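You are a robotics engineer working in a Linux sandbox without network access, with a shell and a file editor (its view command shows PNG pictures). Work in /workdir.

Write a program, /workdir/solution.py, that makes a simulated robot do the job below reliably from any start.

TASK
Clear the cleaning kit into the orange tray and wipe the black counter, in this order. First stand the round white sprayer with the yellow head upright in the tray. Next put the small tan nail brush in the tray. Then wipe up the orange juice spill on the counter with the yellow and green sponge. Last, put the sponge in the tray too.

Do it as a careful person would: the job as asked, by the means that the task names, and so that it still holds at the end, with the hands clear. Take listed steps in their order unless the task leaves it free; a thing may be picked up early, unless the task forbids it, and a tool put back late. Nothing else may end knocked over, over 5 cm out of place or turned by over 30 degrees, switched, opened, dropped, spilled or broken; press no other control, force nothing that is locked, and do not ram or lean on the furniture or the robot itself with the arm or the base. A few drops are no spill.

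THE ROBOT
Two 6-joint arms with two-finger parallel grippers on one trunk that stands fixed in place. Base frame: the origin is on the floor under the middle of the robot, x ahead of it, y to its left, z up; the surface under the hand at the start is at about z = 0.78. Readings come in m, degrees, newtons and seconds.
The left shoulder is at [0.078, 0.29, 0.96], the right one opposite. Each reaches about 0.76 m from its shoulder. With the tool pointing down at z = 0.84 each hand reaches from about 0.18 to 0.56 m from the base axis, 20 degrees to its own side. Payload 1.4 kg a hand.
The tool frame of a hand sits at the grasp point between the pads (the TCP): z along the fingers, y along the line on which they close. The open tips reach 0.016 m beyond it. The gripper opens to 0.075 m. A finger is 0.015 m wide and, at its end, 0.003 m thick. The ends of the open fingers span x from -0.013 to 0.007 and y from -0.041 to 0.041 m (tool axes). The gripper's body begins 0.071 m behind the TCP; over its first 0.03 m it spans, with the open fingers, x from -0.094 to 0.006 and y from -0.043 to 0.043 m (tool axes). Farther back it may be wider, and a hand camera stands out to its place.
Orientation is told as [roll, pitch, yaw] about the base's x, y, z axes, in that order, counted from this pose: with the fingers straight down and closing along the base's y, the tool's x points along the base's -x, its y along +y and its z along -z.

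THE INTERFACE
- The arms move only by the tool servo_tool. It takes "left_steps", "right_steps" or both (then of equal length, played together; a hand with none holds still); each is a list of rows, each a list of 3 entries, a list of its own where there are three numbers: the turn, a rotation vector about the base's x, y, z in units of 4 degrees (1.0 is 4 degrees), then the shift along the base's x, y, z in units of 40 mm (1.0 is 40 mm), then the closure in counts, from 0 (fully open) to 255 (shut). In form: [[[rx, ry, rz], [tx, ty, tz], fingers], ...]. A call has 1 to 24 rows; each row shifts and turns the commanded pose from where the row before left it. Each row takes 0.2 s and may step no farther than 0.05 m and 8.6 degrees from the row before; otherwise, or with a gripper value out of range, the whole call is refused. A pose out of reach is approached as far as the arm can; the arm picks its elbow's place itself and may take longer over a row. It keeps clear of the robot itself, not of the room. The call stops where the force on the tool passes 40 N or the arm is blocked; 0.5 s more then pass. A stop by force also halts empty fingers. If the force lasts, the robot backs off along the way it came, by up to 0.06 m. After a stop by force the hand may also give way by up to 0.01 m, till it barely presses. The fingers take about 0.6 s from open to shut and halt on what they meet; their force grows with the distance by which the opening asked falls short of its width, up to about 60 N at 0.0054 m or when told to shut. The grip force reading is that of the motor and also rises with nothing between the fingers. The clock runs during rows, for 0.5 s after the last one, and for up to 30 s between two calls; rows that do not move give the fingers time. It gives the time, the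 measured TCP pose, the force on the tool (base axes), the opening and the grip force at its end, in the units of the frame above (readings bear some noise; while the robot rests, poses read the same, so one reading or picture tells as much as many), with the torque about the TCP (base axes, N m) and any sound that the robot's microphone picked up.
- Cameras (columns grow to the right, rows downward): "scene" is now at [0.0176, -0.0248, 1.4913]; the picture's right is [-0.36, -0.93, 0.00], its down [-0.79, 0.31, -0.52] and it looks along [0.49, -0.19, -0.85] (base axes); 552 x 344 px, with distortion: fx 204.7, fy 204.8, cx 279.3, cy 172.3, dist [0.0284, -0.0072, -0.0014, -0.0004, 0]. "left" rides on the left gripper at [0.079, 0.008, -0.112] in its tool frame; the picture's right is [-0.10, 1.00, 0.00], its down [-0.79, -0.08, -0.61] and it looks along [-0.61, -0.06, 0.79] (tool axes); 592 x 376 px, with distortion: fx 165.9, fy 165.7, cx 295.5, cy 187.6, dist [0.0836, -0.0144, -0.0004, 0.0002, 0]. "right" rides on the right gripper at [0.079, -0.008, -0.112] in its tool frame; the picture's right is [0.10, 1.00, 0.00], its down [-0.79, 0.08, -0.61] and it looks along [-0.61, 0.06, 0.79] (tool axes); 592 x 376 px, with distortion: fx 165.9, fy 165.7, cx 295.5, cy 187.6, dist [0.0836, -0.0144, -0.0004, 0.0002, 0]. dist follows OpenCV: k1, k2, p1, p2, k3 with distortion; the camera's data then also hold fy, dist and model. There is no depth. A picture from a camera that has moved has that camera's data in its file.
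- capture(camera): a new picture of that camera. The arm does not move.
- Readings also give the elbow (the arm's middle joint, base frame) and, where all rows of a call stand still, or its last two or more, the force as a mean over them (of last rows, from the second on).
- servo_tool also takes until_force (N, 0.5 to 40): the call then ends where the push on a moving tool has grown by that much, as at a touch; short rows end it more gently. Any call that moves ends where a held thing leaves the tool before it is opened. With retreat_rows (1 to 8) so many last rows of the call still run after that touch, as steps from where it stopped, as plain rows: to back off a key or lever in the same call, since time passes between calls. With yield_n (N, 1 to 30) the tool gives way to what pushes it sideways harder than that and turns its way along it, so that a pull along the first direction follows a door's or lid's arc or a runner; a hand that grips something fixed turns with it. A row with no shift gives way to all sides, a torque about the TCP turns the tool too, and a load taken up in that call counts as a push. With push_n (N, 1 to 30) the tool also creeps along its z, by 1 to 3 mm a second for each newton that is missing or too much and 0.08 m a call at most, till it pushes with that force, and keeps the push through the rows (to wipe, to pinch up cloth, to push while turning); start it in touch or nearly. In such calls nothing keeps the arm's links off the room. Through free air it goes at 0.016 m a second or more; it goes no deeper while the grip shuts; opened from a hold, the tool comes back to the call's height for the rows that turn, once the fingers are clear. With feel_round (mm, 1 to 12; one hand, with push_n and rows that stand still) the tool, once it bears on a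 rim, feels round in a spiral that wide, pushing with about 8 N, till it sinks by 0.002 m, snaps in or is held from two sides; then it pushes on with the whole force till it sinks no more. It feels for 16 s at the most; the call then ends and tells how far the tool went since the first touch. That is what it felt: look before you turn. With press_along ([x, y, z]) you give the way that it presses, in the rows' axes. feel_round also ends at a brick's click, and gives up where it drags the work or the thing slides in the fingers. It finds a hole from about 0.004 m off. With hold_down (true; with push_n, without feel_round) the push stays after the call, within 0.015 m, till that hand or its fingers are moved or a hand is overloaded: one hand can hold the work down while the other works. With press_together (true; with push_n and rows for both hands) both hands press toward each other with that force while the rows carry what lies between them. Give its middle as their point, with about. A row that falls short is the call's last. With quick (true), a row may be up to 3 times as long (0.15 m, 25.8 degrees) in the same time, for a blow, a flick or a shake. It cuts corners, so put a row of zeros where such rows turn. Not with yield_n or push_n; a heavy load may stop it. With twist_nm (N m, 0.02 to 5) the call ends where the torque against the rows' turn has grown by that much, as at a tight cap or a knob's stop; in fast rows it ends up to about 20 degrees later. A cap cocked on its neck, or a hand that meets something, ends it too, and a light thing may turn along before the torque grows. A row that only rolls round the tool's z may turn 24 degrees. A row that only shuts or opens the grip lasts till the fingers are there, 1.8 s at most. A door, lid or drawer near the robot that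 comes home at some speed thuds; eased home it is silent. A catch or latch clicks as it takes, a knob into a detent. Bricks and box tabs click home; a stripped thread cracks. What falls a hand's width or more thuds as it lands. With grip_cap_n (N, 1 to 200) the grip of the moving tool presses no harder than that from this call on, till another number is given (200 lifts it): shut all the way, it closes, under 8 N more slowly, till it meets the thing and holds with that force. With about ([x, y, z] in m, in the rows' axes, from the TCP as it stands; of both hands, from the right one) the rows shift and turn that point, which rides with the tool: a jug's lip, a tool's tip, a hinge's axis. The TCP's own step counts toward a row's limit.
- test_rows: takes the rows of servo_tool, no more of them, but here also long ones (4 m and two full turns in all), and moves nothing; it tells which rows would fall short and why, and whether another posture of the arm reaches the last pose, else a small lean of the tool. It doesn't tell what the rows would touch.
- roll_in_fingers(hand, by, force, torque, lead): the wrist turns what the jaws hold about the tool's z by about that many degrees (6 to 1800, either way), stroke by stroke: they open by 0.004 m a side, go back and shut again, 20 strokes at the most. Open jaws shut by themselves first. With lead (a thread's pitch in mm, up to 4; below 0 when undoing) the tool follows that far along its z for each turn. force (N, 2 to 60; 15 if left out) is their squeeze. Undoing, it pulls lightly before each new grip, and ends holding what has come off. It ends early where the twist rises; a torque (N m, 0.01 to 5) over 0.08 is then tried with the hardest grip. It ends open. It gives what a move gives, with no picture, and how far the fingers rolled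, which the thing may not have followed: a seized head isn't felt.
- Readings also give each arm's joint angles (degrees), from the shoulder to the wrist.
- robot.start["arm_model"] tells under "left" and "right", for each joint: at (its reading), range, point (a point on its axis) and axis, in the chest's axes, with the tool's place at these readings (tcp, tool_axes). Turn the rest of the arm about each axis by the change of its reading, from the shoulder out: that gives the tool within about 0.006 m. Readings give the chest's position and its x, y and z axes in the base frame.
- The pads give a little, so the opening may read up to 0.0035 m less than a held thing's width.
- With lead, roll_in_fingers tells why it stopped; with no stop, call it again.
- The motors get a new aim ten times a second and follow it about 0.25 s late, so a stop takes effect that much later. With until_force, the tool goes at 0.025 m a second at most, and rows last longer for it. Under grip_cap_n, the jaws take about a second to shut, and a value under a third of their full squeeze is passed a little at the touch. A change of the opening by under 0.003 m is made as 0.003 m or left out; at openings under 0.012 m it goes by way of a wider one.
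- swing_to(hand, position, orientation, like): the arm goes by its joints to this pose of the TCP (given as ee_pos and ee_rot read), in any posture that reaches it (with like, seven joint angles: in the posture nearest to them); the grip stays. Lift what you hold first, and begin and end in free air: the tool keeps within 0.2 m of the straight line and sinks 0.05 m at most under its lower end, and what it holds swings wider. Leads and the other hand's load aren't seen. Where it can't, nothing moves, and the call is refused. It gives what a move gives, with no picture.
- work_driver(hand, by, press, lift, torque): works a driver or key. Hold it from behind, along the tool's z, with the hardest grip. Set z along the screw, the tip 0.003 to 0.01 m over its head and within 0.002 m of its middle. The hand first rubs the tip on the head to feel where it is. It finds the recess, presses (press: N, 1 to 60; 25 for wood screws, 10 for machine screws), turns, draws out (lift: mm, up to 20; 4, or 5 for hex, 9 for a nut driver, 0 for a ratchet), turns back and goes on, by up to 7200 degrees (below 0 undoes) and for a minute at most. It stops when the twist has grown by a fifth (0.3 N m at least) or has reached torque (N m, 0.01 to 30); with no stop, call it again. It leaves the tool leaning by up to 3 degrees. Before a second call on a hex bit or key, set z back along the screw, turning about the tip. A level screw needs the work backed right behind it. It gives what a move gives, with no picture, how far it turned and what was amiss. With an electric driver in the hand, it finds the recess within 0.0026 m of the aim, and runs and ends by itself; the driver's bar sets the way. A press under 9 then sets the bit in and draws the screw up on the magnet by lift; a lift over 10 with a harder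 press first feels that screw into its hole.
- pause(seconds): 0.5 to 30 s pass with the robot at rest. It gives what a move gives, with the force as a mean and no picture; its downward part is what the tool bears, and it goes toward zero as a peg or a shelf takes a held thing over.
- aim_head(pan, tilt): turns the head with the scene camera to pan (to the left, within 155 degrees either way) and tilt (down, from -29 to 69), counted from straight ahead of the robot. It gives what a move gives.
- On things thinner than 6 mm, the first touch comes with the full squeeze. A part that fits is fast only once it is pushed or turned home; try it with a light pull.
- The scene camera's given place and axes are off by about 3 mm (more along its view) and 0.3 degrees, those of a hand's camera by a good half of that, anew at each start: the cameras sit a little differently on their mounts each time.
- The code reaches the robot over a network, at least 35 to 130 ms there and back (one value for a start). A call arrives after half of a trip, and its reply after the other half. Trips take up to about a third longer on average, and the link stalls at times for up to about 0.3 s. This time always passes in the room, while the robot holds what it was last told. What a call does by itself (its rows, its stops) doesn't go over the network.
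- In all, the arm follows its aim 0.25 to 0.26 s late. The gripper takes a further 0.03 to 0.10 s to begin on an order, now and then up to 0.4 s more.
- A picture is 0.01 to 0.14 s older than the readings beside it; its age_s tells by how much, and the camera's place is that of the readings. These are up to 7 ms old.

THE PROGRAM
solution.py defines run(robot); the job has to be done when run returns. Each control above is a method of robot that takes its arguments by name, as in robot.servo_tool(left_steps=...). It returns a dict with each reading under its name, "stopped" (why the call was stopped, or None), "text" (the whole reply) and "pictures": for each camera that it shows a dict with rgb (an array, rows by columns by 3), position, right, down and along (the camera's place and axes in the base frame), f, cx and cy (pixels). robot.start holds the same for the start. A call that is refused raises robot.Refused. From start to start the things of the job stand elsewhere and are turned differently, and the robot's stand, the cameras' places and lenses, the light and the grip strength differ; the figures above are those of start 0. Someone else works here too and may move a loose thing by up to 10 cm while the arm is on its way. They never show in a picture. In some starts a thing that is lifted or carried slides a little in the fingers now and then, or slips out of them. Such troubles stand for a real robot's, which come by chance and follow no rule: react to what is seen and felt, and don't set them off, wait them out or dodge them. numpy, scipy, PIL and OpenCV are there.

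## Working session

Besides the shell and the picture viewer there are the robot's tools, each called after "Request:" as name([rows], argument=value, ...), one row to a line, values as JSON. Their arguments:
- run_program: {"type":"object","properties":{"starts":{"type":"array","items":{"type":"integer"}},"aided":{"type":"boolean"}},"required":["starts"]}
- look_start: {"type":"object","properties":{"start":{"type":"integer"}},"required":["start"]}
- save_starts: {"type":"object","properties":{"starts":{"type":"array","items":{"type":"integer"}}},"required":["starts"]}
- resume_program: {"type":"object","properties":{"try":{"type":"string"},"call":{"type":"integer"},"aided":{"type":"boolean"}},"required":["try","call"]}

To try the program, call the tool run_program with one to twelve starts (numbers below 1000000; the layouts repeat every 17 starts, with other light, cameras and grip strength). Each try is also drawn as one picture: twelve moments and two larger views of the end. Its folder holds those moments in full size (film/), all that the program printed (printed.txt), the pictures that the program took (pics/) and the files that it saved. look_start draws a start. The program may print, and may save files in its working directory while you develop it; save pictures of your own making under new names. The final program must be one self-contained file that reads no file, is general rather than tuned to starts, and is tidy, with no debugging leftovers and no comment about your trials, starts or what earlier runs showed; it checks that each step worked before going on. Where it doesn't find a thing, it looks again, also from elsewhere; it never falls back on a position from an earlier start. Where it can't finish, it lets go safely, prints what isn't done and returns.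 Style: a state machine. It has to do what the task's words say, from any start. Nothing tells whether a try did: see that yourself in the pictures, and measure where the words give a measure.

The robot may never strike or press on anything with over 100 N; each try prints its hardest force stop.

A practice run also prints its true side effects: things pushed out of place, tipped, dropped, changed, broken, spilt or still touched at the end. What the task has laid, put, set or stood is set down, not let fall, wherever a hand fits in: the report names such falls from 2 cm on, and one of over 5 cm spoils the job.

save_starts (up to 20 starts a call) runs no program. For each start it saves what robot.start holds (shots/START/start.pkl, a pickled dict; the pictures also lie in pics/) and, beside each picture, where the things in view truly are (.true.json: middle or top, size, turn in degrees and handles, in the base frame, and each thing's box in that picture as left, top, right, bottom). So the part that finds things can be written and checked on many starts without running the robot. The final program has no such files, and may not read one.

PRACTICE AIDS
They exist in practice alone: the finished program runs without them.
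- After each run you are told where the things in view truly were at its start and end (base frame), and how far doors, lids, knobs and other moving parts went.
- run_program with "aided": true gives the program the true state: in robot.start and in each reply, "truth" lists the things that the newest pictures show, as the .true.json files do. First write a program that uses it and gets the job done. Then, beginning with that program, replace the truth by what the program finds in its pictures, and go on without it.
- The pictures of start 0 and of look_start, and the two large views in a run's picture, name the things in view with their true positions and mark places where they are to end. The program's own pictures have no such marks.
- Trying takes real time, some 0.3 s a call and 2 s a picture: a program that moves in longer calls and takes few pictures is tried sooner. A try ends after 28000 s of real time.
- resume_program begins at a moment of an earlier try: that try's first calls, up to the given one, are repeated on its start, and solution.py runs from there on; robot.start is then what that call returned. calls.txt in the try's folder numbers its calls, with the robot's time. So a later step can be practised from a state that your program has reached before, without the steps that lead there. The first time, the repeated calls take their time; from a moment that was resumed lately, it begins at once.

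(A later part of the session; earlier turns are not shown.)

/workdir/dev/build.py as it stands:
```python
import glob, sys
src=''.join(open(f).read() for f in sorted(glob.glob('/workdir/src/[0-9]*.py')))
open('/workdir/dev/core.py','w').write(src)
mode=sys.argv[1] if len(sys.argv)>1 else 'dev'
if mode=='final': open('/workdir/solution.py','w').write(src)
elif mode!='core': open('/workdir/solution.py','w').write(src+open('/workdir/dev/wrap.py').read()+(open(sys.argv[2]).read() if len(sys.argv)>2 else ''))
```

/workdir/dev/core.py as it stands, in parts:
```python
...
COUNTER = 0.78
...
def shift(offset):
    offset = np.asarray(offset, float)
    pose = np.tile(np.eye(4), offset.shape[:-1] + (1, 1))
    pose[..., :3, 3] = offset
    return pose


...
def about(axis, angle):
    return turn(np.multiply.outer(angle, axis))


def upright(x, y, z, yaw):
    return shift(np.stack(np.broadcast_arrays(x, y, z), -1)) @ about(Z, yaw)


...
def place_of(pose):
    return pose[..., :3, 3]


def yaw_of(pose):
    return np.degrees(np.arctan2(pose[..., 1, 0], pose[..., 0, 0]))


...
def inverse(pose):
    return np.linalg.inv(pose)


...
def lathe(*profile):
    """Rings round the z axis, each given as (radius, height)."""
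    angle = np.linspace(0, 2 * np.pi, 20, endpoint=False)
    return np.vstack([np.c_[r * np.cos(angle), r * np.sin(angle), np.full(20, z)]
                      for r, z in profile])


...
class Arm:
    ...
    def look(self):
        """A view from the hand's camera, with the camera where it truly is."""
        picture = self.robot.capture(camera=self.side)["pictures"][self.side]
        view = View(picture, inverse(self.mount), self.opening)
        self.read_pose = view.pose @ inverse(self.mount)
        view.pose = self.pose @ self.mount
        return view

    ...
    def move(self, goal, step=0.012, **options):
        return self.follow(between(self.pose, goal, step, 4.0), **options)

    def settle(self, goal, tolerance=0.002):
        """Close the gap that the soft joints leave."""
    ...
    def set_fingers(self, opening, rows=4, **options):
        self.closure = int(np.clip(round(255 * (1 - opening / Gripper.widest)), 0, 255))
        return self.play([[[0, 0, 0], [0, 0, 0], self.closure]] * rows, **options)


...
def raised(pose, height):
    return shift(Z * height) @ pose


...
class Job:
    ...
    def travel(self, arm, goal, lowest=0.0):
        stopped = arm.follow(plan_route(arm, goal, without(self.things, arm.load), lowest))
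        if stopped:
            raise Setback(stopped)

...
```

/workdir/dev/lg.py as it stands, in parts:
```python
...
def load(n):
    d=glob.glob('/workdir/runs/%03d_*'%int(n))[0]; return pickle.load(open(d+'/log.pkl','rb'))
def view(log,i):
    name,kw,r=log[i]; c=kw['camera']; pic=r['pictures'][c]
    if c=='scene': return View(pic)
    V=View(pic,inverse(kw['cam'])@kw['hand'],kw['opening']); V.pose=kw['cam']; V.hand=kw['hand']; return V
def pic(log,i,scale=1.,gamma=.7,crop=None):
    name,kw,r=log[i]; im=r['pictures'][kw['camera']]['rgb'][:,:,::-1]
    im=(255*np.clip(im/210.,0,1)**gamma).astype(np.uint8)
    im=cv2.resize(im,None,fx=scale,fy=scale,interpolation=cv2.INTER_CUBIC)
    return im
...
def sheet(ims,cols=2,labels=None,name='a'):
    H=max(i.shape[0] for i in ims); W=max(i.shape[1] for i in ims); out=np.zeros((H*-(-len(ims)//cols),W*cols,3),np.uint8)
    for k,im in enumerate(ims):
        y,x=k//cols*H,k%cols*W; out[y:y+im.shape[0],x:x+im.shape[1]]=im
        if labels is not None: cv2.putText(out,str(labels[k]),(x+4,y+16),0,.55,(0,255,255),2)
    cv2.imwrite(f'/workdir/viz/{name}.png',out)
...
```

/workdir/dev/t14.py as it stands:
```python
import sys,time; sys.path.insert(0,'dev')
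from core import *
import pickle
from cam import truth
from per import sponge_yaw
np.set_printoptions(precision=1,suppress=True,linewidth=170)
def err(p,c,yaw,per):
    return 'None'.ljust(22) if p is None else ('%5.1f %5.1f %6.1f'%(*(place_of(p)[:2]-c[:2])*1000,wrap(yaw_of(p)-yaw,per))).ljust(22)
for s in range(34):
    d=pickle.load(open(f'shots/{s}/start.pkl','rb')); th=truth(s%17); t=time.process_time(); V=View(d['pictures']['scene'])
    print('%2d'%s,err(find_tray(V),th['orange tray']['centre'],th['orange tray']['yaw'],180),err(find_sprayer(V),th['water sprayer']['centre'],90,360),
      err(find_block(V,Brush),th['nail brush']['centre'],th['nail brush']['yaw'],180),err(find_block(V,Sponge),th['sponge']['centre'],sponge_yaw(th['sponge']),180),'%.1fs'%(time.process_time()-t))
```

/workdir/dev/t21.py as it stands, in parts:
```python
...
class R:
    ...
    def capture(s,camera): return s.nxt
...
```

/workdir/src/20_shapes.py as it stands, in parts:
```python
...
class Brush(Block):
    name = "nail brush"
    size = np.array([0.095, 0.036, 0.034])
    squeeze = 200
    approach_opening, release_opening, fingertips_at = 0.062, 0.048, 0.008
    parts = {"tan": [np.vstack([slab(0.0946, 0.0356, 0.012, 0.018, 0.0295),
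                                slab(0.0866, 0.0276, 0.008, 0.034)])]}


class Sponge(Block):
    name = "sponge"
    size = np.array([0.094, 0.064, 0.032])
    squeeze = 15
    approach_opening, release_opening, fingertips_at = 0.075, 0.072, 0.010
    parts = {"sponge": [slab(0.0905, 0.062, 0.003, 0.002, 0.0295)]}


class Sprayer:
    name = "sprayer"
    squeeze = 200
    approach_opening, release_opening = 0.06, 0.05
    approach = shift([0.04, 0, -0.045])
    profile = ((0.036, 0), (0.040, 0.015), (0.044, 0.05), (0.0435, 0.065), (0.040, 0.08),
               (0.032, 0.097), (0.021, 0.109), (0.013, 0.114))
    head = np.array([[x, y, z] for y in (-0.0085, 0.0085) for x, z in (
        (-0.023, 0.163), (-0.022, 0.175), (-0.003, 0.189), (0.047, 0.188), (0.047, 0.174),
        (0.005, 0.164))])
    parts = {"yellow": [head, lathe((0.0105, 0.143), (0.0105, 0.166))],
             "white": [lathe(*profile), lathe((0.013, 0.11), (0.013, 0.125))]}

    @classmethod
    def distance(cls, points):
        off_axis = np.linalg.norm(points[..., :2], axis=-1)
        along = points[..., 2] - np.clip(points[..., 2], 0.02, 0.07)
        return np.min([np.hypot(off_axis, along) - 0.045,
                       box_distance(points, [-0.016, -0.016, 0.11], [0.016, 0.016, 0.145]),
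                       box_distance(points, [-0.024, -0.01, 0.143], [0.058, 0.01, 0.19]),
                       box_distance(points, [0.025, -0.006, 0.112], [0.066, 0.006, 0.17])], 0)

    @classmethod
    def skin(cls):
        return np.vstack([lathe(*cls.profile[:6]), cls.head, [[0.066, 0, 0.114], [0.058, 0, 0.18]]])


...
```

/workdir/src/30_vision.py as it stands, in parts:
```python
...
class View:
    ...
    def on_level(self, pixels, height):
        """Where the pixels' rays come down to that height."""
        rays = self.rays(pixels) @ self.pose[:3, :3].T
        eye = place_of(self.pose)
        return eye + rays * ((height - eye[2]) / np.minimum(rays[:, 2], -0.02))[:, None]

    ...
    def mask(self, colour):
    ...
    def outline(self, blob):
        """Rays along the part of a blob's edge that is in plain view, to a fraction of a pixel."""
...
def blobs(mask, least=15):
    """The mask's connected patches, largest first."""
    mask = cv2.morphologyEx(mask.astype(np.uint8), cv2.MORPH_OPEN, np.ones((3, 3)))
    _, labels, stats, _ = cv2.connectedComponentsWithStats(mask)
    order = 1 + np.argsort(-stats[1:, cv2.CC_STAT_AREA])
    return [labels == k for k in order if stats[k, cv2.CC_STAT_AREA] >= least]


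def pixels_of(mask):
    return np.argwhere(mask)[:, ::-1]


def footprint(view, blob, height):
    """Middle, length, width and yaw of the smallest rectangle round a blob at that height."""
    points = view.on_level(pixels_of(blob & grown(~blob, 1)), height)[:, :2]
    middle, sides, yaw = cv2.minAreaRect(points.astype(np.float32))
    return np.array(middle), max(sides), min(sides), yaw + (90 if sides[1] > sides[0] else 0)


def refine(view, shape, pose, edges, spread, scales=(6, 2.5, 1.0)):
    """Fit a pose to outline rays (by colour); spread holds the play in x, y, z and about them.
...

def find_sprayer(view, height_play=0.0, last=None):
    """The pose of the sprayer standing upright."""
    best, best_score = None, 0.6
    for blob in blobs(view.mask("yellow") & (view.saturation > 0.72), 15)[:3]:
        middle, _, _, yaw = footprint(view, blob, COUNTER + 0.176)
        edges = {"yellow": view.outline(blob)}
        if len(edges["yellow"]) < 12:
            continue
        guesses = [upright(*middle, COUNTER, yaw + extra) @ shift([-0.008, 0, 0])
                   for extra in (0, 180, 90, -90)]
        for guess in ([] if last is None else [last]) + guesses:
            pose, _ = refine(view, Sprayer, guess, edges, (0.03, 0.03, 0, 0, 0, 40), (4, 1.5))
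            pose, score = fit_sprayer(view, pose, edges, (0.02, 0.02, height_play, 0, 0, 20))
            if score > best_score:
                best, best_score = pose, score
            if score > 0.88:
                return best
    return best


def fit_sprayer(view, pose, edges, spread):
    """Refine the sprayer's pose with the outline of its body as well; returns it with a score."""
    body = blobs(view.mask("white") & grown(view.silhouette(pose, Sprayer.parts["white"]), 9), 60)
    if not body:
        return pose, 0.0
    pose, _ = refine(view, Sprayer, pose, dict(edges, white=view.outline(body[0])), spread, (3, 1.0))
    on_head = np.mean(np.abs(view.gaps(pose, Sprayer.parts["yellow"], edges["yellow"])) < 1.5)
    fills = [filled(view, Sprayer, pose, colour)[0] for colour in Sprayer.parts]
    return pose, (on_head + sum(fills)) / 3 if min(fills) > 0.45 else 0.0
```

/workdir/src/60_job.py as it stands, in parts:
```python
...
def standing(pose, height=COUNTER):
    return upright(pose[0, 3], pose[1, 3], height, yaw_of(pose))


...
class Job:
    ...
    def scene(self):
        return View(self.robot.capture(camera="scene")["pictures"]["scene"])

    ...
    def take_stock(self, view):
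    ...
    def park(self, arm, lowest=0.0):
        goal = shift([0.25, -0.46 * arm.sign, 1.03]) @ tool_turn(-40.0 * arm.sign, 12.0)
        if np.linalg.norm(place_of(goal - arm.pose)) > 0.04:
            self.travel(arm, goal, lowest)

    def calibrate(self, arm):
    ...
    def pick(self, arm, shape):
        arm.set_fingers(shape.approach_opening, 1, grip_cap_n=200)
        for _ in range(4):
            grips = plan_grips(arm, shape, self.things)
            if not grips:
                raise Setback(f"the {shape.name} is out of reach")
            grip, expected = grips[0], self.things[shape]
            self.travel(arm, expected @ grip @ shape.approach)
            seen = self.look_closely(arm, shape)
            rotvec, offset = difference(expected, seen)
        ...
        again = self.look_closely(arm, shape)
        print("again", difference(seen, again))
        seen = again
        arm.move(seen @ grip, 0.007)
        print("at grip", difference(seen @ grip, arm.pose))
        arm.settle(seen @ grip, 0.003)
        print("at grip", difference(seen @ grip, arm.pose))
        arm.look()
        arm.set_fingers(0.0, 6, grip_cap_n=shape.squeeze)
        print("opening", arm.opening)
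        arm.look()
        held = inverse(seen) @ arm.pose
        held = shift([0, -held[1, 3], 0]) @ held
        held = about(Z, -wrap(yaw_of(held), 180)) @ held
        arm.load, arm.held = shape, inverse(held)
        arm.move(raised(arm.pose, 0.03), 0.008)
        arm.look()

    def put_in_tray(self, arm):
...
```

View /workdir/viz/a.png

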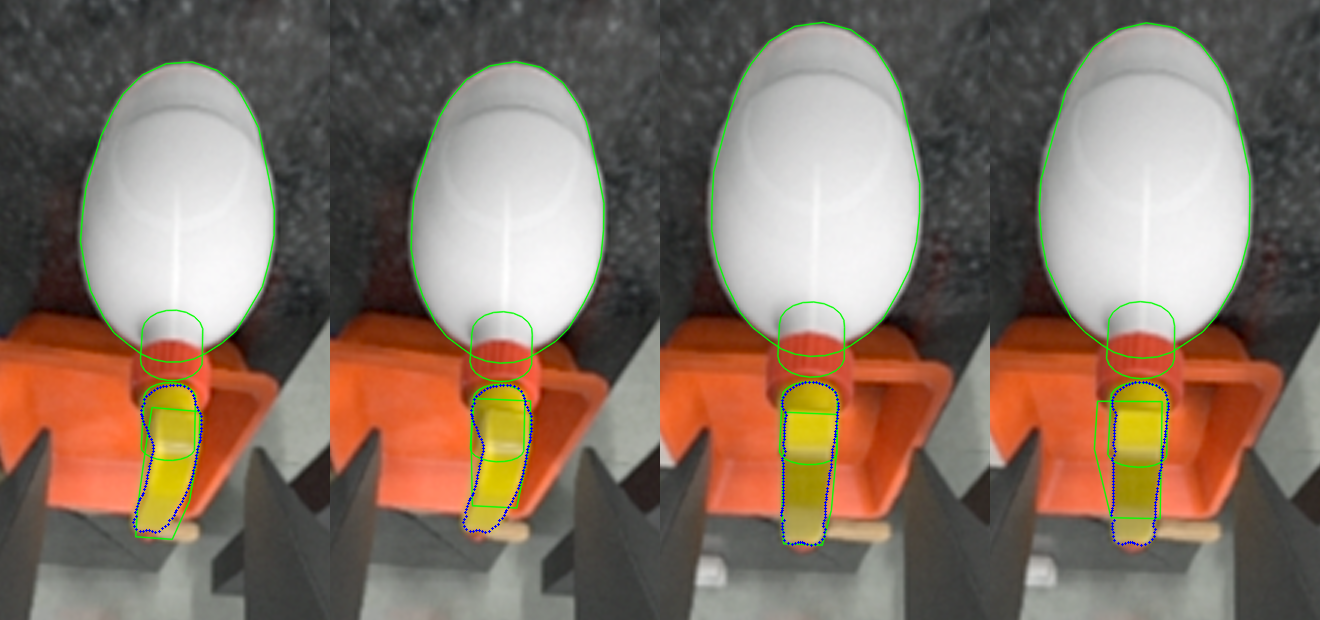

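```bash
cd /workdir; python3 - <<'E'
p='/workdir/src/20_shapes.py'; s=open(p).read()
s=s.replace("for y in (-0.0085, 0.0085)","for y in (-0.0075, 0.0075)").replace("lathe((0.0105, 0.143), (0.0105, 0.166))","lathe((0.0098, 0.143), (0.0098, 0.166))")
s=s.replace("squeeze = 200","grip_opening = 0.0").replace("squeeze = 15","grip_opening = 0.034")
open(p,'w').write(s)
p='/workdir/src/30_vision.py'; s=open(p).read()
a=s.index("def find_sprayer"); b=s.index("def fit_sprayer")
s=s[:a]+'''def sprayer_heads(view):
    """The patches that may be the sprayer's head: yellow, and in part purer than the sponge."""
    pure = view.saturation > 0.72
    return [blob for blob in blobs(view.mask("yellow"), 15)[:5] if pure[blob].mean() > 0.2]


def find_sprayer(view, height_play=0.0, last=None):
    """The pose of the sprayer standing upright; given its last pose, turned about like that."""
    best, best_score = None, 0.6
    tilt_play = 250 * height_play
    for blob in sprayer_heads(view):
        middle, _, _, yaw = footprint(view, blob, COUNTER + 0.176)
        edges = {"yellow": view.outline(blob)}
        if len(edges["yellow"]) < 12:
            continue
        yaws = yaw + np.array([0, 180, 90, -90]) if last is None else [yaw_of(last)]
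        guesses = [upright(*middle, COUNTER, guess) @ shift([-0.008, 0, 0]) for guess in yaws]
        for guess in ([] if last is None else [last]) + guesses:
            pose, _ = refine(view, Sprayer, guess, edges, (0.03, 0.03, 0, 0, 0, 40), (4, 1.5))
            pose, score = fit_sprayer(view, pose, edges, (0.02, 0.02, height_play, tilt_play, tilt_play, 20))
            if score > best_score:
                best, best_score = pose, score
            if score > 0.88:
                return best
    return best


'''+s[b:]
open(p,'w').write(s)
p='/workdir/src/60_job.py'; s=open(p).read()
s=s.replace("arm.set_fingers(0.0, 6, grip_cap_n=shape.squeeze)","arm.set_fingers(shape.grip_opening, 5)").replace(", 1, grip_cap_n=200)",", 1)")
s=s.replace('''        held = inverse(seen) @ arm.pose
''','''        held = inverse(standing(seen, seen[2, 3])) @ arm.pose
''')
open(p,'w').write(s)
E
python3 dev/build.py core; sed -i 's/V=View(d\[.pictures.\]\[.scene.\])/V=View(d["pictures"]["scene"])/' dev/t14.py; python3 dev/t14.py | cut -c1-50
cat > dev/x1.py <<'E'

@_wrapped
def run(robot):
    J=Job(robot)
    J.park(J.right,1.04); J.park(J.left)
    robot.aim_head(pan=0,tilt=55)
    J.take_stock(J.scene()); print({k.name:(place_of(v),yaw_of(v)) for k,v in J.things.items()})
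    J.calibrate(J.right); J.pick(J.right,Sprayer); J.put_in_tray(J.right); J.park(J.right); J.scene()
    J.calibrate(J.left); J.pick(J.left,Brush); J.put_in_tray(J.left); J.park(J.left); V=J.scene()
    for b in blobs(V.mask('tan'),60):
        P=V.on_level(pixels_of(b),COUNTER); print(b.sum(),P.mean(0),P.min(0),P.max(0))
    J.pick(J.left,Sponge); J.scene()
    print(repr(J.left.joint_error),repr(J.left.base_error),repr(J.left.held),{k.__name__:repr(v) for k,v in J.things.items()})
E
python3 dev/build.py dev dev/x1.py
```

```text
 0   7.3  -0.9   -0.3       7.5  -1.0   -3.9     N
 1   5.0   2.8    0.3       4.0   1.6    0.7      
 2  -6.5   0.4   -0.3      -6.7  -0.5    0.5     N
 3 None                     4.9  -1.2   -1.4      
 4   7.5   4.8    0.3       7.0   3.6   -1.1      
 5   5.2  -6.2    0.6       6.9  -9.0   -1.0      
 6   2.2   5.6   -0.3       1.5   5.3    0.8      
 7   4.0  -0.8    0.2       4.2  -3.2    0.3      
 8   5.6   6.2   -0.2       4.4   7.2    1.3      
 9  -0.4  -2.7   -0.2      -0.2  -5.6   -2.1      
10   3.6   4.1   -0.3       3.6   2.3   -4.3      
11  -1.7  -9.0   -0.1      -2.4  -7.8    1.0      
12   0.4  -2.7    0.3       2.1  -4.9   -5.5      
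13   7.7   4.6   -0.2       7.8   3.7    0.3      
14   0.6   3.6    0.3       1.9   1.1   -1.4      
15   9.2  -4.3   -0.1       9.4  -8.1   -0.4      
16  -0.1  -2.7    0.1       0.0  -4.2   -4.5      
17   5.6  -4.6   -0.2       5.1  -3.6   -0.2     N
18   3.2   1.5   -0.0       1.2   0.8   -6.7      
19   0.7  -0.7   -0.0       1.3  -1.6   -3.6     N
20   9.8  -2.7    0.1       8.3  -2.5   -1.6      
21   7.4   1.6    0.2       7.3  -0.3    1.6      
22   8.2   1.0    0.3       7.6  -0.9   -4.4      
23   2.5   0.2   -0.1       4.1  -1.4    1.6      
24   8.0   1.1    0.4       8.3  -0.2   -3.7      
25 None                     1.7   4.2   -0.8      
26   4.3   2.5   -0.6       3.9  -1.8   -4.0      
27  -0.1  -2.4    0.0      -0.2  -1.3   -3.8      
28   6.9  -4.7    0.0       6.3  -5.6    0.1      
29 None                     8.5  -2.8   -5.5      
30   2.7   2.1    0.2       3.1   0.1    0.2      
31 None                     8.8  -3.7    0.9      
32   2.7  -2.5    0.2       3.7  -2.7    1.9      
33   9.9  -0.2    0.3      10.5  -2.2   -4.1      
```

Request:
run_program(starts=[7], aided=true)

```text
start 7: the program ran to its end; ended at 107 s after 81 calls; force stops 0; side effects: sponge is still touched; sponge was laid on the spill, not wiped over it; picture: runs/006_start7/film.png
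truly, at the start (base frame, m): water sprayer middle [0.36, -0.27, 0.851], turned -90.0 degrees; tray top [0.37, -0.03, 0.784], turned -90.0 degrees; nail brush middle [0.277, 0.25, 0.797], turned 168.0 degrees; sponge middle [0.548, 0.256, 0.796]; red trigger middle [0.36, -0.231, 0.924], turned to -0.0 degrees (shut 0.0, open 20.0); yellow spray head middle [0.36, -0.254, 0.88], turned -90.0 degrees; orange tray middle [0.37, -0.03, 0.809], turned -90.0 degrees; checked cloth middle [0.578, -0.184, 0.792], its own corners [[0.625, -0.123, 0.781], [0.501, -0.095, 0.781], [0.506, -0.281, 0.781], [0.618, -0.243, 0.781]], 52% lying open; empty soap carton middle [0.556, 0.384, 0.797], turned -104.0 degrees; red-striped cloth middle [0.615, 0.015, 0.781], its own corners [[0.504, 0.104, 0.782], [0.515, -0.089, 0.782], [0.725, -0.07, 0.781], [0.712, 0.12, 0.782]], 97% lying open
truly, at the end (base frame, m): water sprayer middle [0.4, -0.093, 0.855], turned -150.0 degrees; tray top [0.37, -0.03, 0.784], turned -90.0 degrees; nail brush middle [0.414, 0.013, 0.801], turned 105.0 degrees; sponge middle [0.544, 0.254, 0.813]; empty soap carton middle [0.556, 0.384, 0.797], turned -104.0 degrees; toothbrush middle [0.76, 0.29, 0.788], turned -8.0 degrees; toothbrush middle [0.765, 0.335, 0.788], turned 5.0 degrees; bathroom cleaner middle [0.755, 0.17, 0.915], turned -70.0 degrees; top counter drawer middle [0.454, 0.365, 0.63], slid to 0.0 (shut 0.0, open 0.42); red-striped cloth middle [0.615, 0.015, 0.781], its own corners [[0.504, 0.104, 0.782], [0.515, -0.089, 0.782], [0.725, -0.07, 0.781], [0.712, 0.12, 0.782]], 97% lying open; bathroom cleaner trigger middle [0.743, 0.204, 1.005], turned to -0.0 degrees (shut 0.0, open 20.0); blue bath jug middle [0.73, 0.468, 0.84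], turned -150.0 degrees; capsule box middle [0.57, 0.555, 0.8], turned -90.0 degrees; orange tray middle [0.37, -0.03, 0.809], turned -90.0 degrees; red trigger middle [0.434, -0.073, 0.928], turned to -0.0 degrees (shut 0.0, open 20.0); teal tumbler middle [0.91, 0.18, 0.83], turned -90.0 degrees
truly, parts that move: red trigger turns from 0 (shut) to 20 (open) degrees: -0 at the start, -0 to -0 on the way, -0 at the end; bathroom cleaner trigger turns from 0 (shut) to 20 (open) degrees: -0 at the start, -0 to -0 on the way, -0 at the end; top counter drawer slides from 0 (shut) to 420 (open) mm: 0 at the start, 0 to 0 on the way, 0 at the end; middle counter drawer slides from 0 (shut) to 420 (open) mm: 0 at the start, 0 to 0 on the way, 0 at the end; left cupboard door turns from 0 (shut) to 100 (open) degrees: 0 at the start, 0 to 0 on the way, 0 at the end
 servo l x1  [0.2599, 0.4334, 1.04] [1.4, -7.1, 41.7] [3.4, 1.4, 2.1] 0.075 0.1  
  #69 t98.5 servo l x15  [0.5175, 0.2526, 0.8771] [0.0, -12.8, -9.2] [-7.0, 0.2, -0.3] 0.075 0.1  
  #70 capture left
seen sponge [ 0.      0.     -0.4607] [-0.0026  0.0083  0.0041]
  #71 t99.9 servo l x3  [0.5309, 0.2552, 0.848] [-0.5, -13.3, -10.7] [-5.9, 0.2, 0.0] 0.075 0.0  
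  #72 t100.7 servo l x1  [0.5349, 0.2572, 0.8483] [-0.6, -14.1, -10.5] [-0.7, -0.4, 0.8] 0.075 0.0  
  #73 t101.5 servo l x1  [0.532, 0.2573, 0.8465] [-0.6, -13.5, -10.5] [-8.8, 0.8, -1.5] 0.075 0.1  
  #74 capture left
again (array([0.    , 0.    , 0.2039]), array([ 0.0001,  0.0022, -0.0019]))
  #75 t103.7 servo l x6  [0.543, 0.2555, 0.81] [-0.6, -13.3, -10.3] [3.6, -1.4, 0.1] 0.075 0.1  
at grip (array([-0.0467,  0.1517, -0.1419]), array([-0.0015, -0.001 ,  0.0004]))
at grip (array([-0.0467,  0.1517, -0.1419]), array([-0.0015, -0.001 ,  0.0004]))
  #76 capture left
  #77 t105.4 servo l x5  [0.5449, 0.2557, 0.8131] [-0.6, -13.5, -10.3] [-0.1, 0.0, 0.6] 0.0338 6.4 stopped in row 2 (left hand): the held thing left the tool; the commanded pose is now the measured one ['stopped in row 2 (left hand): the held thing left the tool; the commanded pose is now the measured one']
opening 0.0338
  #78 capture left
  #79 t107.0 servo l x4  [0.5415, 0.2558, 0.832] [-0.8, -12.3, -10.3] [-1.9, 1.1, -3.4] 0.0338 5.8  
  #80 capture left
  #81 capture scene
array([-0.3234,  0.16  , -0.136 , -6.4962, -1.05  , -2.6057]) array([-0.0272,  0.0104, -0.0022]) array([[ 0.9393, -0.    , -0.3431,  0.0084],
       [-0.0004, -1.    , -0.001 ,  0.    ],
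       [-0.3431,  0.0011, -0.9393,  0.0296],
       [ 0.    ,  0.    ,  0.    ,  1.    ]]) {'Tray': 'array([[-0.0007, -1.    ,  0.    ,  0.3745],\n       [ 1.    , -0.0007,  0.    , -0.0314],\n       [ 0.    ,  0.    ,  1.    ,  0.78  ],\n       [ 0.    ,  0.    ,  0.    ,  1.    ]])', 'Sprayer': 'array([[ 0.8657, -0.5006,  0.    ,  0.4045],\n       [ 0.5006,  0.8657,  0.    , -0.0914],\n       [ 0.    ,  0.    ,  1.    ,  0.784 ],\n       [ 0.    ,  0.    ,  0.    ,  1.    ]])', 'Brush': 'array([[-0.2595, -0.9658,  0.    ,  0.4145],\n       [ 0.9658, -0.2595,  0.    ,  0.0186],\n       [ 0.    ,  0.    ,  1.    ,  0.784 ],\n       [ 0.    ,  0.    ,  0.    ,  1.    ]])', 'Sponge': 'array([[-0.9751, -0.2217,  0.    ,  0.5481],\n       [ 0.2217, -0.9751,  0.    ,  0.2656],\n       [ 0.    ,  0.    ,  1.    ,  0.78  ],\n       [ 0.    ,  0.    ,  0.    ,  1.    ]])'}
cpu 4.060882353
```

```bash
cd /workdir; sed -n '14,50p;78,92p' runs/006_start7/printed.txt | cut -c1-200; python3 dev/lg.py 6 21 23 25 28 32 34 67 76 80; tail -3 runs/006_start7/calls.txt
```

```text
  #12 t23.5 servo r x1  [0.337, -0.0291, 0.9946] [-0.1, -10.5, -4.7] [-2.5, -3.9, -2.0] 0.0601 0.0  
  #13 t29.0 servo r x24  [0.3692, -0.3201, 0.9891] [-5.5, -30.3, 92.3] [0.2, 0.8, 2.8] 0.0601 0.0  
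  #14 t29.8 servo r x1  [0.3689, -0.3203, 0.9888] [-5.4, -30.4, 92.2] [-0.4, 0.6, 0.9] 0.0601 0.0  
  #15 capture right
seen sprayer [-0.5021 -1.1891  0.6794] [-0.0042 -0.0099 -0.0009]
  #16 t31.1 servo r x2  [0.3594, -0.3038, 0.973] [-5.3, -30.7, 93.3] [2.2, -0.9, 0.6] 0.0601 0.0  
  #17 t31.9 servo r x1  [0.3589, -0.3017, 0.9769] [-6.0, -30.7, 93.7] [1.0, -0.7, -0.3] 0.0601 0.0  
  #18 capture right
again (array([-1.0318,  0.1219, -1.5124]), array([-0.    ,  0.0027,  0.0002]))
  #19 t33.9 servo r x6  [0.3593, -0.2604, 0.9709] [-6.3, -30.7, 92.5] [3.6, -1.5, 0.9] 0.0601 0.0  
at grip (array([ 0.5624, -0.5049,  0.0891]), array([0.0005, 0.0021, 0.0025]))
  #20 t34.7 servo r x1  [0.3588, -0.2625, 0.97] [-5.9, -30.1, 92.0] [0.2, 0.2, 1.8] 0.0601 0.0  
at grip (array([-0.0668, -0.1889, -0.1665]), array([-0.0001, -0.    ,  0.0017]))
  #21 capture right
  #22 t36.8 servo r x5  [0.3595, -0.2628, 0.9701] [-6.1, -30.0, 92.1] [2.1, -1.3, 1.4] 0.0152 51.8  
opening 0.0152
  #23 capture right
  #24 t38.3 servo r x4  [0.3549, -0.2627, 0.9922] [-4.7, -30.0, 91.3] [-2.5, 0.4, -5.0] 0.0152 52.1  
  #25 capture right
spot sprayer [ 0.4045 -0.0914  0.784 ] 30.038379703876807
  #26 t43.0 servo r x17  [0.4039, -0.0714, 1.0586] [0.2, -30.5, 30.3] [-7.1, -6.0, -7.8] 0.0152 51.8  
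  #27 capture right
  #28 t44.9 servo r x6  [0.4088, -0.0698, 0.9933] [0.3, -31.1, 29.7] [4.3, 2.8, 0.2] 0.0152 51.9  
  #29 t45.7 servo r x1  [0.4077, -0.0699, 0.998] [0.4, -32.3, 29.7] [2.6, 1.6, -1.0] 0.0152 52.4  
  #30 t47.3 servo r x5  [0.4063, -0.0711, 0.9801] [0.5, -32.4, 29.6] [6.3, 4.5, 2.1] 0.0152 51.9  
down (array([-0.0695, -0.3784, -0.0387]), array([-0.0005, -0.0014,  0.0018])) [6.3 4.5 2.1]
  #31 capture right
  #32 t49.0 servo r x4  [0.4082, -0.0694, 0.9812] [0.6, -33.2, 29.6] [4.1, 2.9, 1.8] 0.0502 0.2  
  #33 capture right
  #34 t51.0 servo r x6  [0.3612, -0.0945, 1.0051] [0.9, -34.7, 29.5] [3.5, 1.8, 1.8] 0.0502 0.0  
  #35 capture right
  #36 t54.9 servo r x16  [0.2502, -0.4627, 1.0329] [1.9, -15.3, -40.6] [-0.2, 2.6, -3.2] 0.0502 0.0  
  #37 capture scene
  #38 t59.2 servo l x18  [0.3758, 0.0208, 0.9949] [-0.2, -15.9, -91.3] [-5.1, 4.4, -2.9] 0.075 0.1  
  #39 capture left
  #40 t61.8 servo l x9  [0.3497, -0.0051, 0.9916] [-0.5, -10.8, -46.9] [-3.4, 5.8, -3.1] 0.075 0.0  
  #41 capture left
  #61 capture left
  #62 t87.3 servo l x4  [0.4176, 0.0249, 0.8077] [-4.2, -14.6, -71.5] [0.5, -0.2, 1.5] 0.048 0.1  
  #63 capture left
  #64 t89.2 servo l x6  [0.4058, 0.0489, 0.8595] [-5.1, -13.0, -71.4] [-3.4, 0.3, -3.5] 0.048 0.0  
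  #65 capture left
  #66 t93.8 servo l x19  [0.2602, 0.4337, 1.0401] [1.4, -7.2, 41.7] [3.3, 0.7, 2.0] 0.048 0.1  
  #67 capture scene
566 [0.4028 0.2291 0.78  ] [0.3586 0.1787 0.78  ] [0.4464 0.2786 0.78  ]
235 [0.4365 0.0126 0.78  ] [ 0.4159 -0.0327  0.78  ] [0.4583 0.0584 0.78  ]
207 [0.5523 0.3465 0.78  ] [0.5158 0.3185 0.78  ] [0.5874 0.3741 0.78  ]
  #68 t94.9 servo l x1  [0.2599, 0.4334, 1.04] [1.4, -7.1, 41.7] [3.4, 1.4, 2.1] 0.075 0.1  
  #69 t98.5 servo l x15  [0.5175, 0.2526, 0.8771] [0.0, -12.8, -9.2] [-7.0, 0.2, -0.3] 0.075 0.1  
  #70 capture left
seen sponge [ 0.      0.     -0.4607] [-0.0026  0.0083  0.0041]
  #71 t99.9 servo l x3  [0.5309, 0.2552, 0.848] [-0.5, -13.3, -10.7] [-5.9, 0.2, 0.0] 0.075 0.0  
79 107.0 s servo_tool
80 107.1 s capture
81 107.2 s captureTraceback (most recent call last):
  File "/workdir/dev/lg.py", line 31, in <module>
    sheet([pic(log,i) for i in ids],2 if len(ids)<7 else 3,ids)
           ~~~^^^^^^^
  File "/workdir/dev/lg.py", line 12, in pic
    name,kw,r=log[i]; im=r['pictures'][kw['camera']]['rgb'][:,:,::-1]
                                       ~~^^^^^^^^^^
KeyError: 'camera'
```

View /workdir/runs/006_start7/film.png

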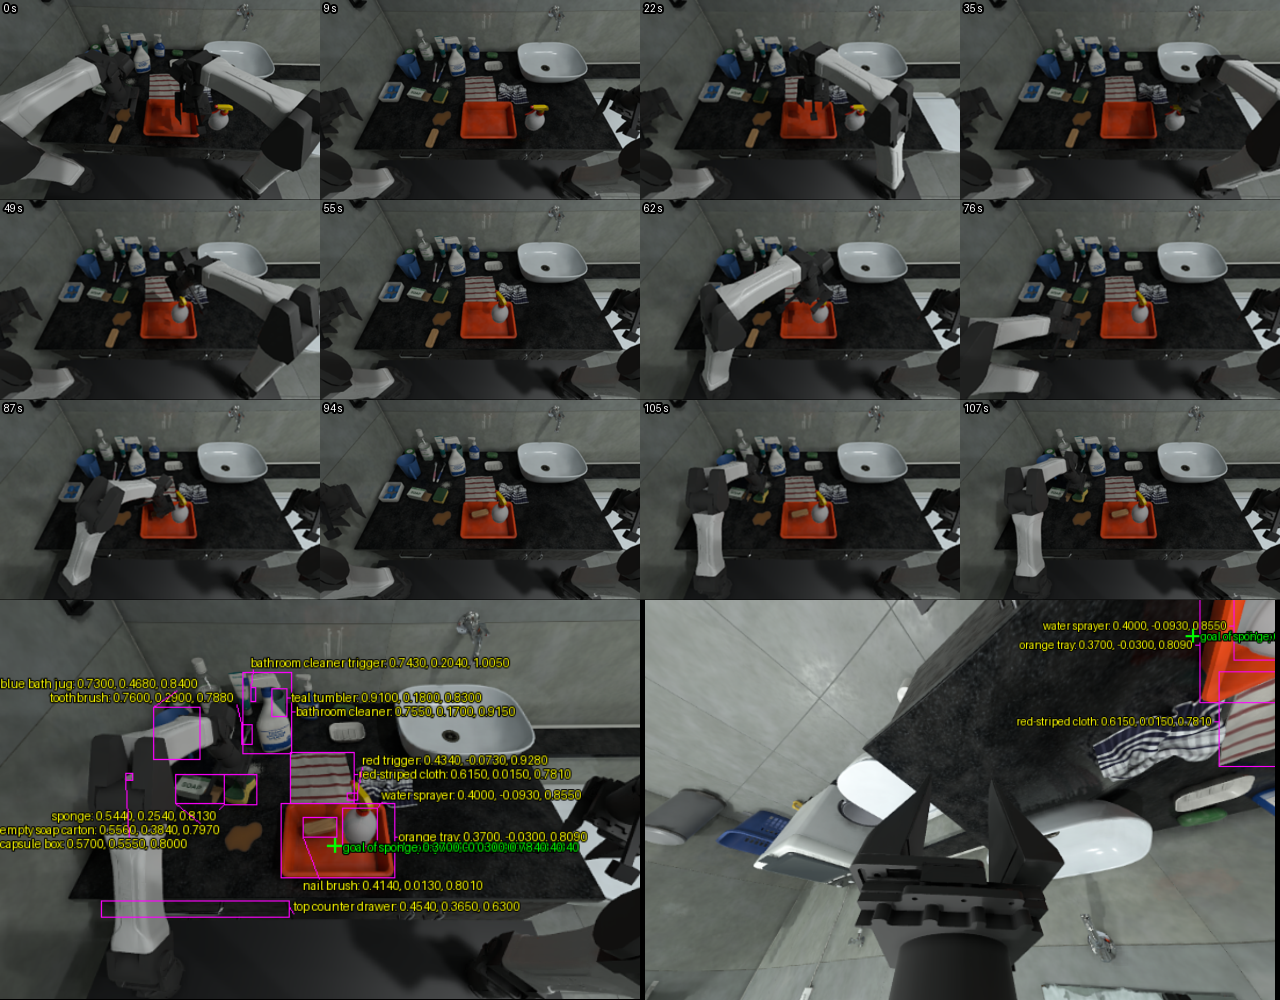

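```bash
cd /workdir; python3 dev/lg.py 6 21 25 27 31 59 80 2>&1 | tail -1; grep -n "capture" runs/006_start7/printed.txt | tr '\n' ' ' | sed 's/[0-9]*:  //g; s/capture//g'
cat > dev/x2.py <<'E'
from numpy import array
@_wrapped
def run(robot):
    robot.start['pictures']={'left':robot.capture(camera='left')['pictures']['left'],'right':robot.capture(camera='right')['pictures']['right']}
    if 'left_ee_pos' not in robot.start: robot.start.update({k:v for k,v in robot.pause(seconds=.5).items() if k!='pictures'})
    J=Job(robot); A=J.left
    A.joint_error,A.base_error=array([-0.3234,0.16,-0.136,-6.4962,-1.05,-2.6057]),array([-0.0272,0.0104,-0.0022])
    A.held=array([[0.9393,-0.,-0.3431,0.0084],[-0.0004,-1.,-0.001,0.],[-0.3431,0.0011,-0.9393,0.0296],[0,0,0,1.]]); A.load=Sponge; A.closure=139
    J.things={Tray:upright(.3745,-.0314,.78,90),Sprayer:upright(.4045,-.0914,.784,30),Brush:upright(.4145,.0186,.784,105)}
    G=inverse(A.held); print(G)
    T=lambda x,y,z:upright(x,y,.78+z,90)@G if yaw_of(G@about(Z,180.))**2>8100 else upright(x,y,.78+z,-90)@G
    J.travel(A,T(.47,.21,.03)); A.look(); J.scene()
    A.settle(T(.47,.21,.03))
    for z in(.012,.006,0,-.004,-.008):
        A.move(T(.47,.21,z),.004); print(z,place_of(A.pose@A.held))
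    A.look(); J.scene()
    A.move(shift([-.07,0,0])@A.pose,.012); print(place_of(A.pose@A.held)); A.look(); J.scene()
    A.move(shift([-.07,0,0])@A.pose,.012); print(place_of(A.pose@A.held)); A.look(); J.scene()
    A.move(raised(A.pose,.04)); A.look()
    J.travel(A,T(.4,.15,.1)); A.look(); J.scene()
    J.travel(A,T(.54,.25,.03)); A.look(); J.scene()
E
python3 dev/build.py dev dev/x2.py
```

```text
KeyError: 'camera'
#4  scene #7  right #9  right #11  right #15  right #18  right #21  right #23  right #25  right #27  right #31  right #33  right #35  right #37  scene #39  left #41  left #43  left #46  left #49  left #51  left #53  left #55  left #57  left #61  left #63  left #65  left #67  scene #70  left #74  left #76  left #78  left #80  left #81  scene 
```

View /workdir/viz/a.png

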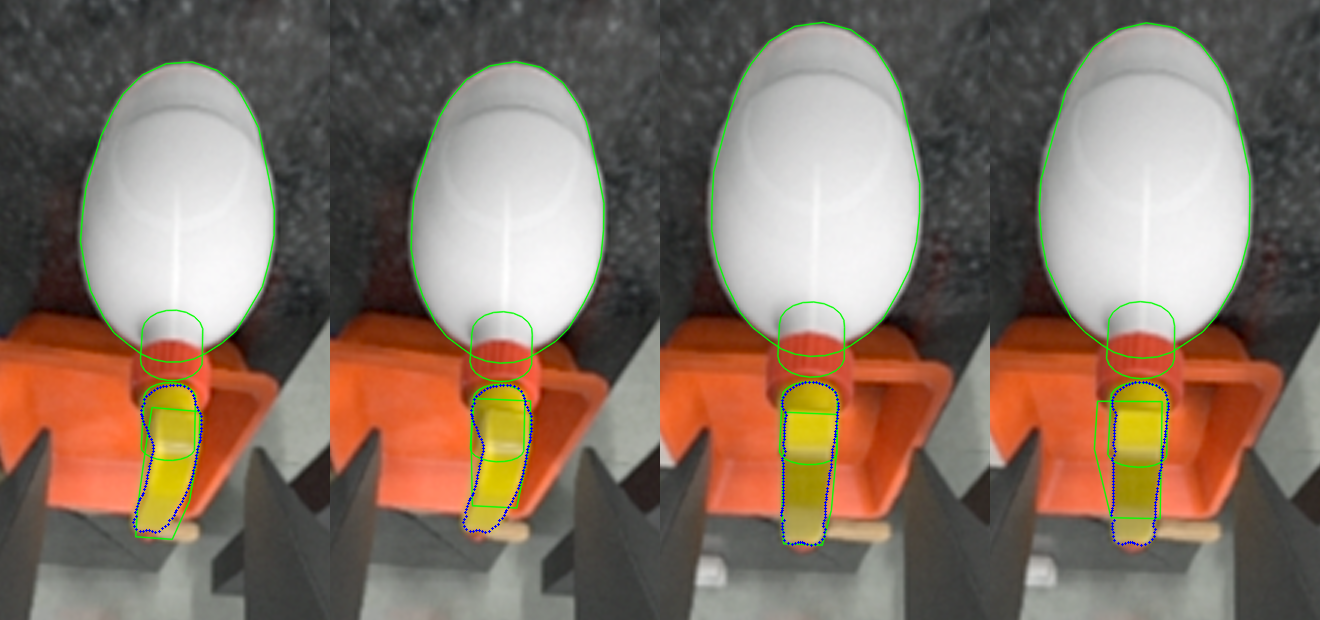

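Request:
resume_program(try="runs/006_start7", call=79, aided=true)

```text
start 7: the program ran to its end; ended at 129 s after 28 calls; force stops 0; side effects: sponge is still touched; picture: runs/007_start7/film.png
truly, at the start (base frame, m): water sprayer middle [0.36, -0.27, 0.851], turned -90.0 degrees; tray top [0.37, -0.03, 0.784], turned -90.0 degrees; nail brush middle [0.277, 0.25, 0.797], turned 168.0 degrees; sponge middle [0.548, 0.256, 0.796]; red trigger middle [0.36, -0.231, 0.924], turned to -0.0 degrees (shut 0.0, open 20.0); yellow spray head middle [0.36, -0.254, 0.88], turned -90.0 degrees; orange tray middle [0.37, -0.03, 0.809], turned -90.0 degrees; checked cloth middle [0.578, -0.184, 0.792], its own corners [[0.625, -0.123, 0.781], [0.501, -0.095, 0.781], [0.506, -0.281, 0.781], [0.618, -0.243, 0.781]], 52% lying open; empty soap carton middle [0.556, 0.384, 0.797], turned -104.0 degrees; red-striped cloth middle [0.615, 0.015, 0.781], its own corners [[0.504, 0.104, 0.782], [0.515, -0.089, 0.782], [0.725, -0.07, 0.781], [0.712, 0.12, 0.782]], 97% lying open
truly, at the end (base frame, m): water sprayer middle [0.4, -0.093, 0.855], turned -150.0 degrees; tray top [0.37, -0.03, 0.784], turned -90.0 degrees; nail brush middle [0.414, 0.013, 0.801], turned 105.0 degrees; sponge middle [0.54, 0.234, 0.832]; empty soap carton middle [0.556, 0.384, 0.797], turned -104.0 degrees; toothbrush middle [0.76, 0.29, 0.788], turned -8.0 degrees; bathroom cleaner middle [0.755, 0.17, 0.915], turned -70.0 degrees; red-striped cloth middle [0.615, 0.015, 0.781], its own corners [[0.504, 0.104, 0.782], [0.515, -0.089, 0.782], [0.725, -0.07, 0.781], [0.712, 0.12, 0.782]], 97% lying open; bathroom cleaner trigger middle [0.743, 0.204, 1.005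], turned to -0.0 degrees (shut 0.0, open 20.0); top counter drawer middle [0.454, 0.365, 0.63], slid to 0.0 (shut 0.0, open 0.42); blue bath jug middle [0.73, 0.468, 0.84], turned -150.0 degrees; orange tray middle [0.37, -0.03, 0.809], turned -90.0 degrees; red trigger middle [0.434, -0.073, 0.928], turned to -0.0 degrees (shut 0.0, open 20.0); laundry capsule middle [0.6, 0.577, 0.794], turned 3.0 degrees; yellow spray head middle [0.414, -0.085, 0.884], turned -150.0 degrees; teal tumbler middle [0.91, 0.18, 0.83], turned -90.0 degrees
truly, parts that move: red trigger turns from 0 (shut) to 20 (open) degrees: -0 at the start, -0 to -0 on the way, -0 at the end; bathroom cleaner trigger turns from 0 (shut) to 20 (open) degrees: -0 at the start, -0 to -0 on the way, -0 at the end; top counter drawer slides from 0 (shut) to 420 (open) mm: 0 at the start, 0 to 0 on the way, 0 at the end; middle counter drawer slides from 0 (shut) to 420 (open) mm: 0 at the start, 0 to 0 on the way, 0 at the end; left cupboard door turns from 0 (shut) to 100 (open) degrees: 0 at the start, 0 to 0 on the way, 0 at the end
  #1 capture left
  #2 capture right
[[ 0.9393 -0.0004 -0.3431  0.0023]
 [-0.     -1.      0.0011 -0.    ]
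 [-0.3431 -0.001  -0.9393  0.0307]
 [ 0.      0.      0.      1.    ]]
  #3 t110.2 servo l x12  [0.4727, 0.2103, 0.8496] [-7.6, -18.1, -84.8] [5.4, -0.3, -0.4] 0.0338 5.8  
  #4 capture left
  #5 capture scene
  #6 t111.3 servo l x1  [0.4653, 0.2077, 0.8456] [-7.8, -17.6, -85.6] [8.4, -1.2, 0.0] 0.0338 5.2  
  #7 t112.1 servo l x1  [0.4668, 0.2076, 0.8444] [-7.4, -17.8, -85.6] [5.5, -0.7, 0.0] 0.0338 5.8  
  #8 t113.7 servo l x5  [0.4708, 0.2058, 0.8364] [-5.8, -17.9, -86.1] [-2.7, 1.3, 2.2] 0.0338 5.2  
0.012 [0.474  0.2077 0.8031]
  #9 t115.3 servo l x5  [0.467, 0.2067, 0.8188] [-7.6, -17.4, -85.6] [-6.2, 1.1, 1.0] 0.0338 6.1  
0.006 [0.4692 0.2088 0.7845]
  #10 t116.3 servo l x2  [0.4683, 0.2074, 0.8173] [-7.3, -17.5, -85.3] [1.3, -0.6, 2.9] 0.0338 5.9  
0 [0.4707 0.2095 0.7832]
  #11 t117.3 servo l x2  [0.4688, 0.2077, 0.8149] [-6.9, -17.6, -85.3] [1.0, 0.5, 4.1] 0.0338 6.9  
-0.004 [0.4714 0.2098 0.781 ]
  #12 t118.5 servo l x3  [0.469, 0.2075, 0.8115] [-6.9, -17.4, -85.5] [1.1, -0.3, 5.5] 0.0341 7.3  
-0.008 [0.4716 0.2097 0.7775]
  #13 capture left
  #14 capture scene
  #15 t120.6 servo l x6  [0.4339, 0.2053, 0.8071] [0.5, -18.8, -88.7] [4.8, 0.8, 4.9] 0.0341 7.5  
[0.44   0.206  0.7773]
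  #16 capture left
  #17 capture scene
  #18 t122.6 servo l x6  [0.3695, 0.2036, 0.8055] [1.5, -19.3, -89.2] [6.8, 0.0, 5.0] 0.0341 7.3  
[0.3755 0.2023 0.7767]
  #19 capture left
  #20 capture scene
  #21 t124.3 servo l x4  [0.3222, 0.2143, 0.8283] [-9.0, -15.8, -85.2] [2.4, 0.9, -3.7] 0.0338 6.2  
  #22 capture left
  #23 t126.4 servo l x7  [0.4002, 0.1535, 0.9186] [-6.1, -16.8, -85.9] [-4.9, 3.8, -1.9] 0.0338 6.1  
  #24 capture left
  #25 capture scene
  #26 t129.1 servo l x9  [0.5402, 0.2427, 0.8523] [-6.3, -17.4, -85.6] [4.6, -0.8, 2.3] 0.0338 5.2  
  #27 capture left
  #28 capture scene
cpu 0.848308148
```

```bash
cd /workdir; python3 - <<'E'
import sys; sys.path.insert(0,'dev')
from lg import *
log=load(7)
a=[pic(log,i) for i in(4,13,16,19,24,27)]
b=[pic(log,i,4.)[400:776,500:1092] for i in(5,20,28)]
sheet(a+b,3,[4,13,16,19,24,27,5,20,28])
E
```

```text
(no output)
```

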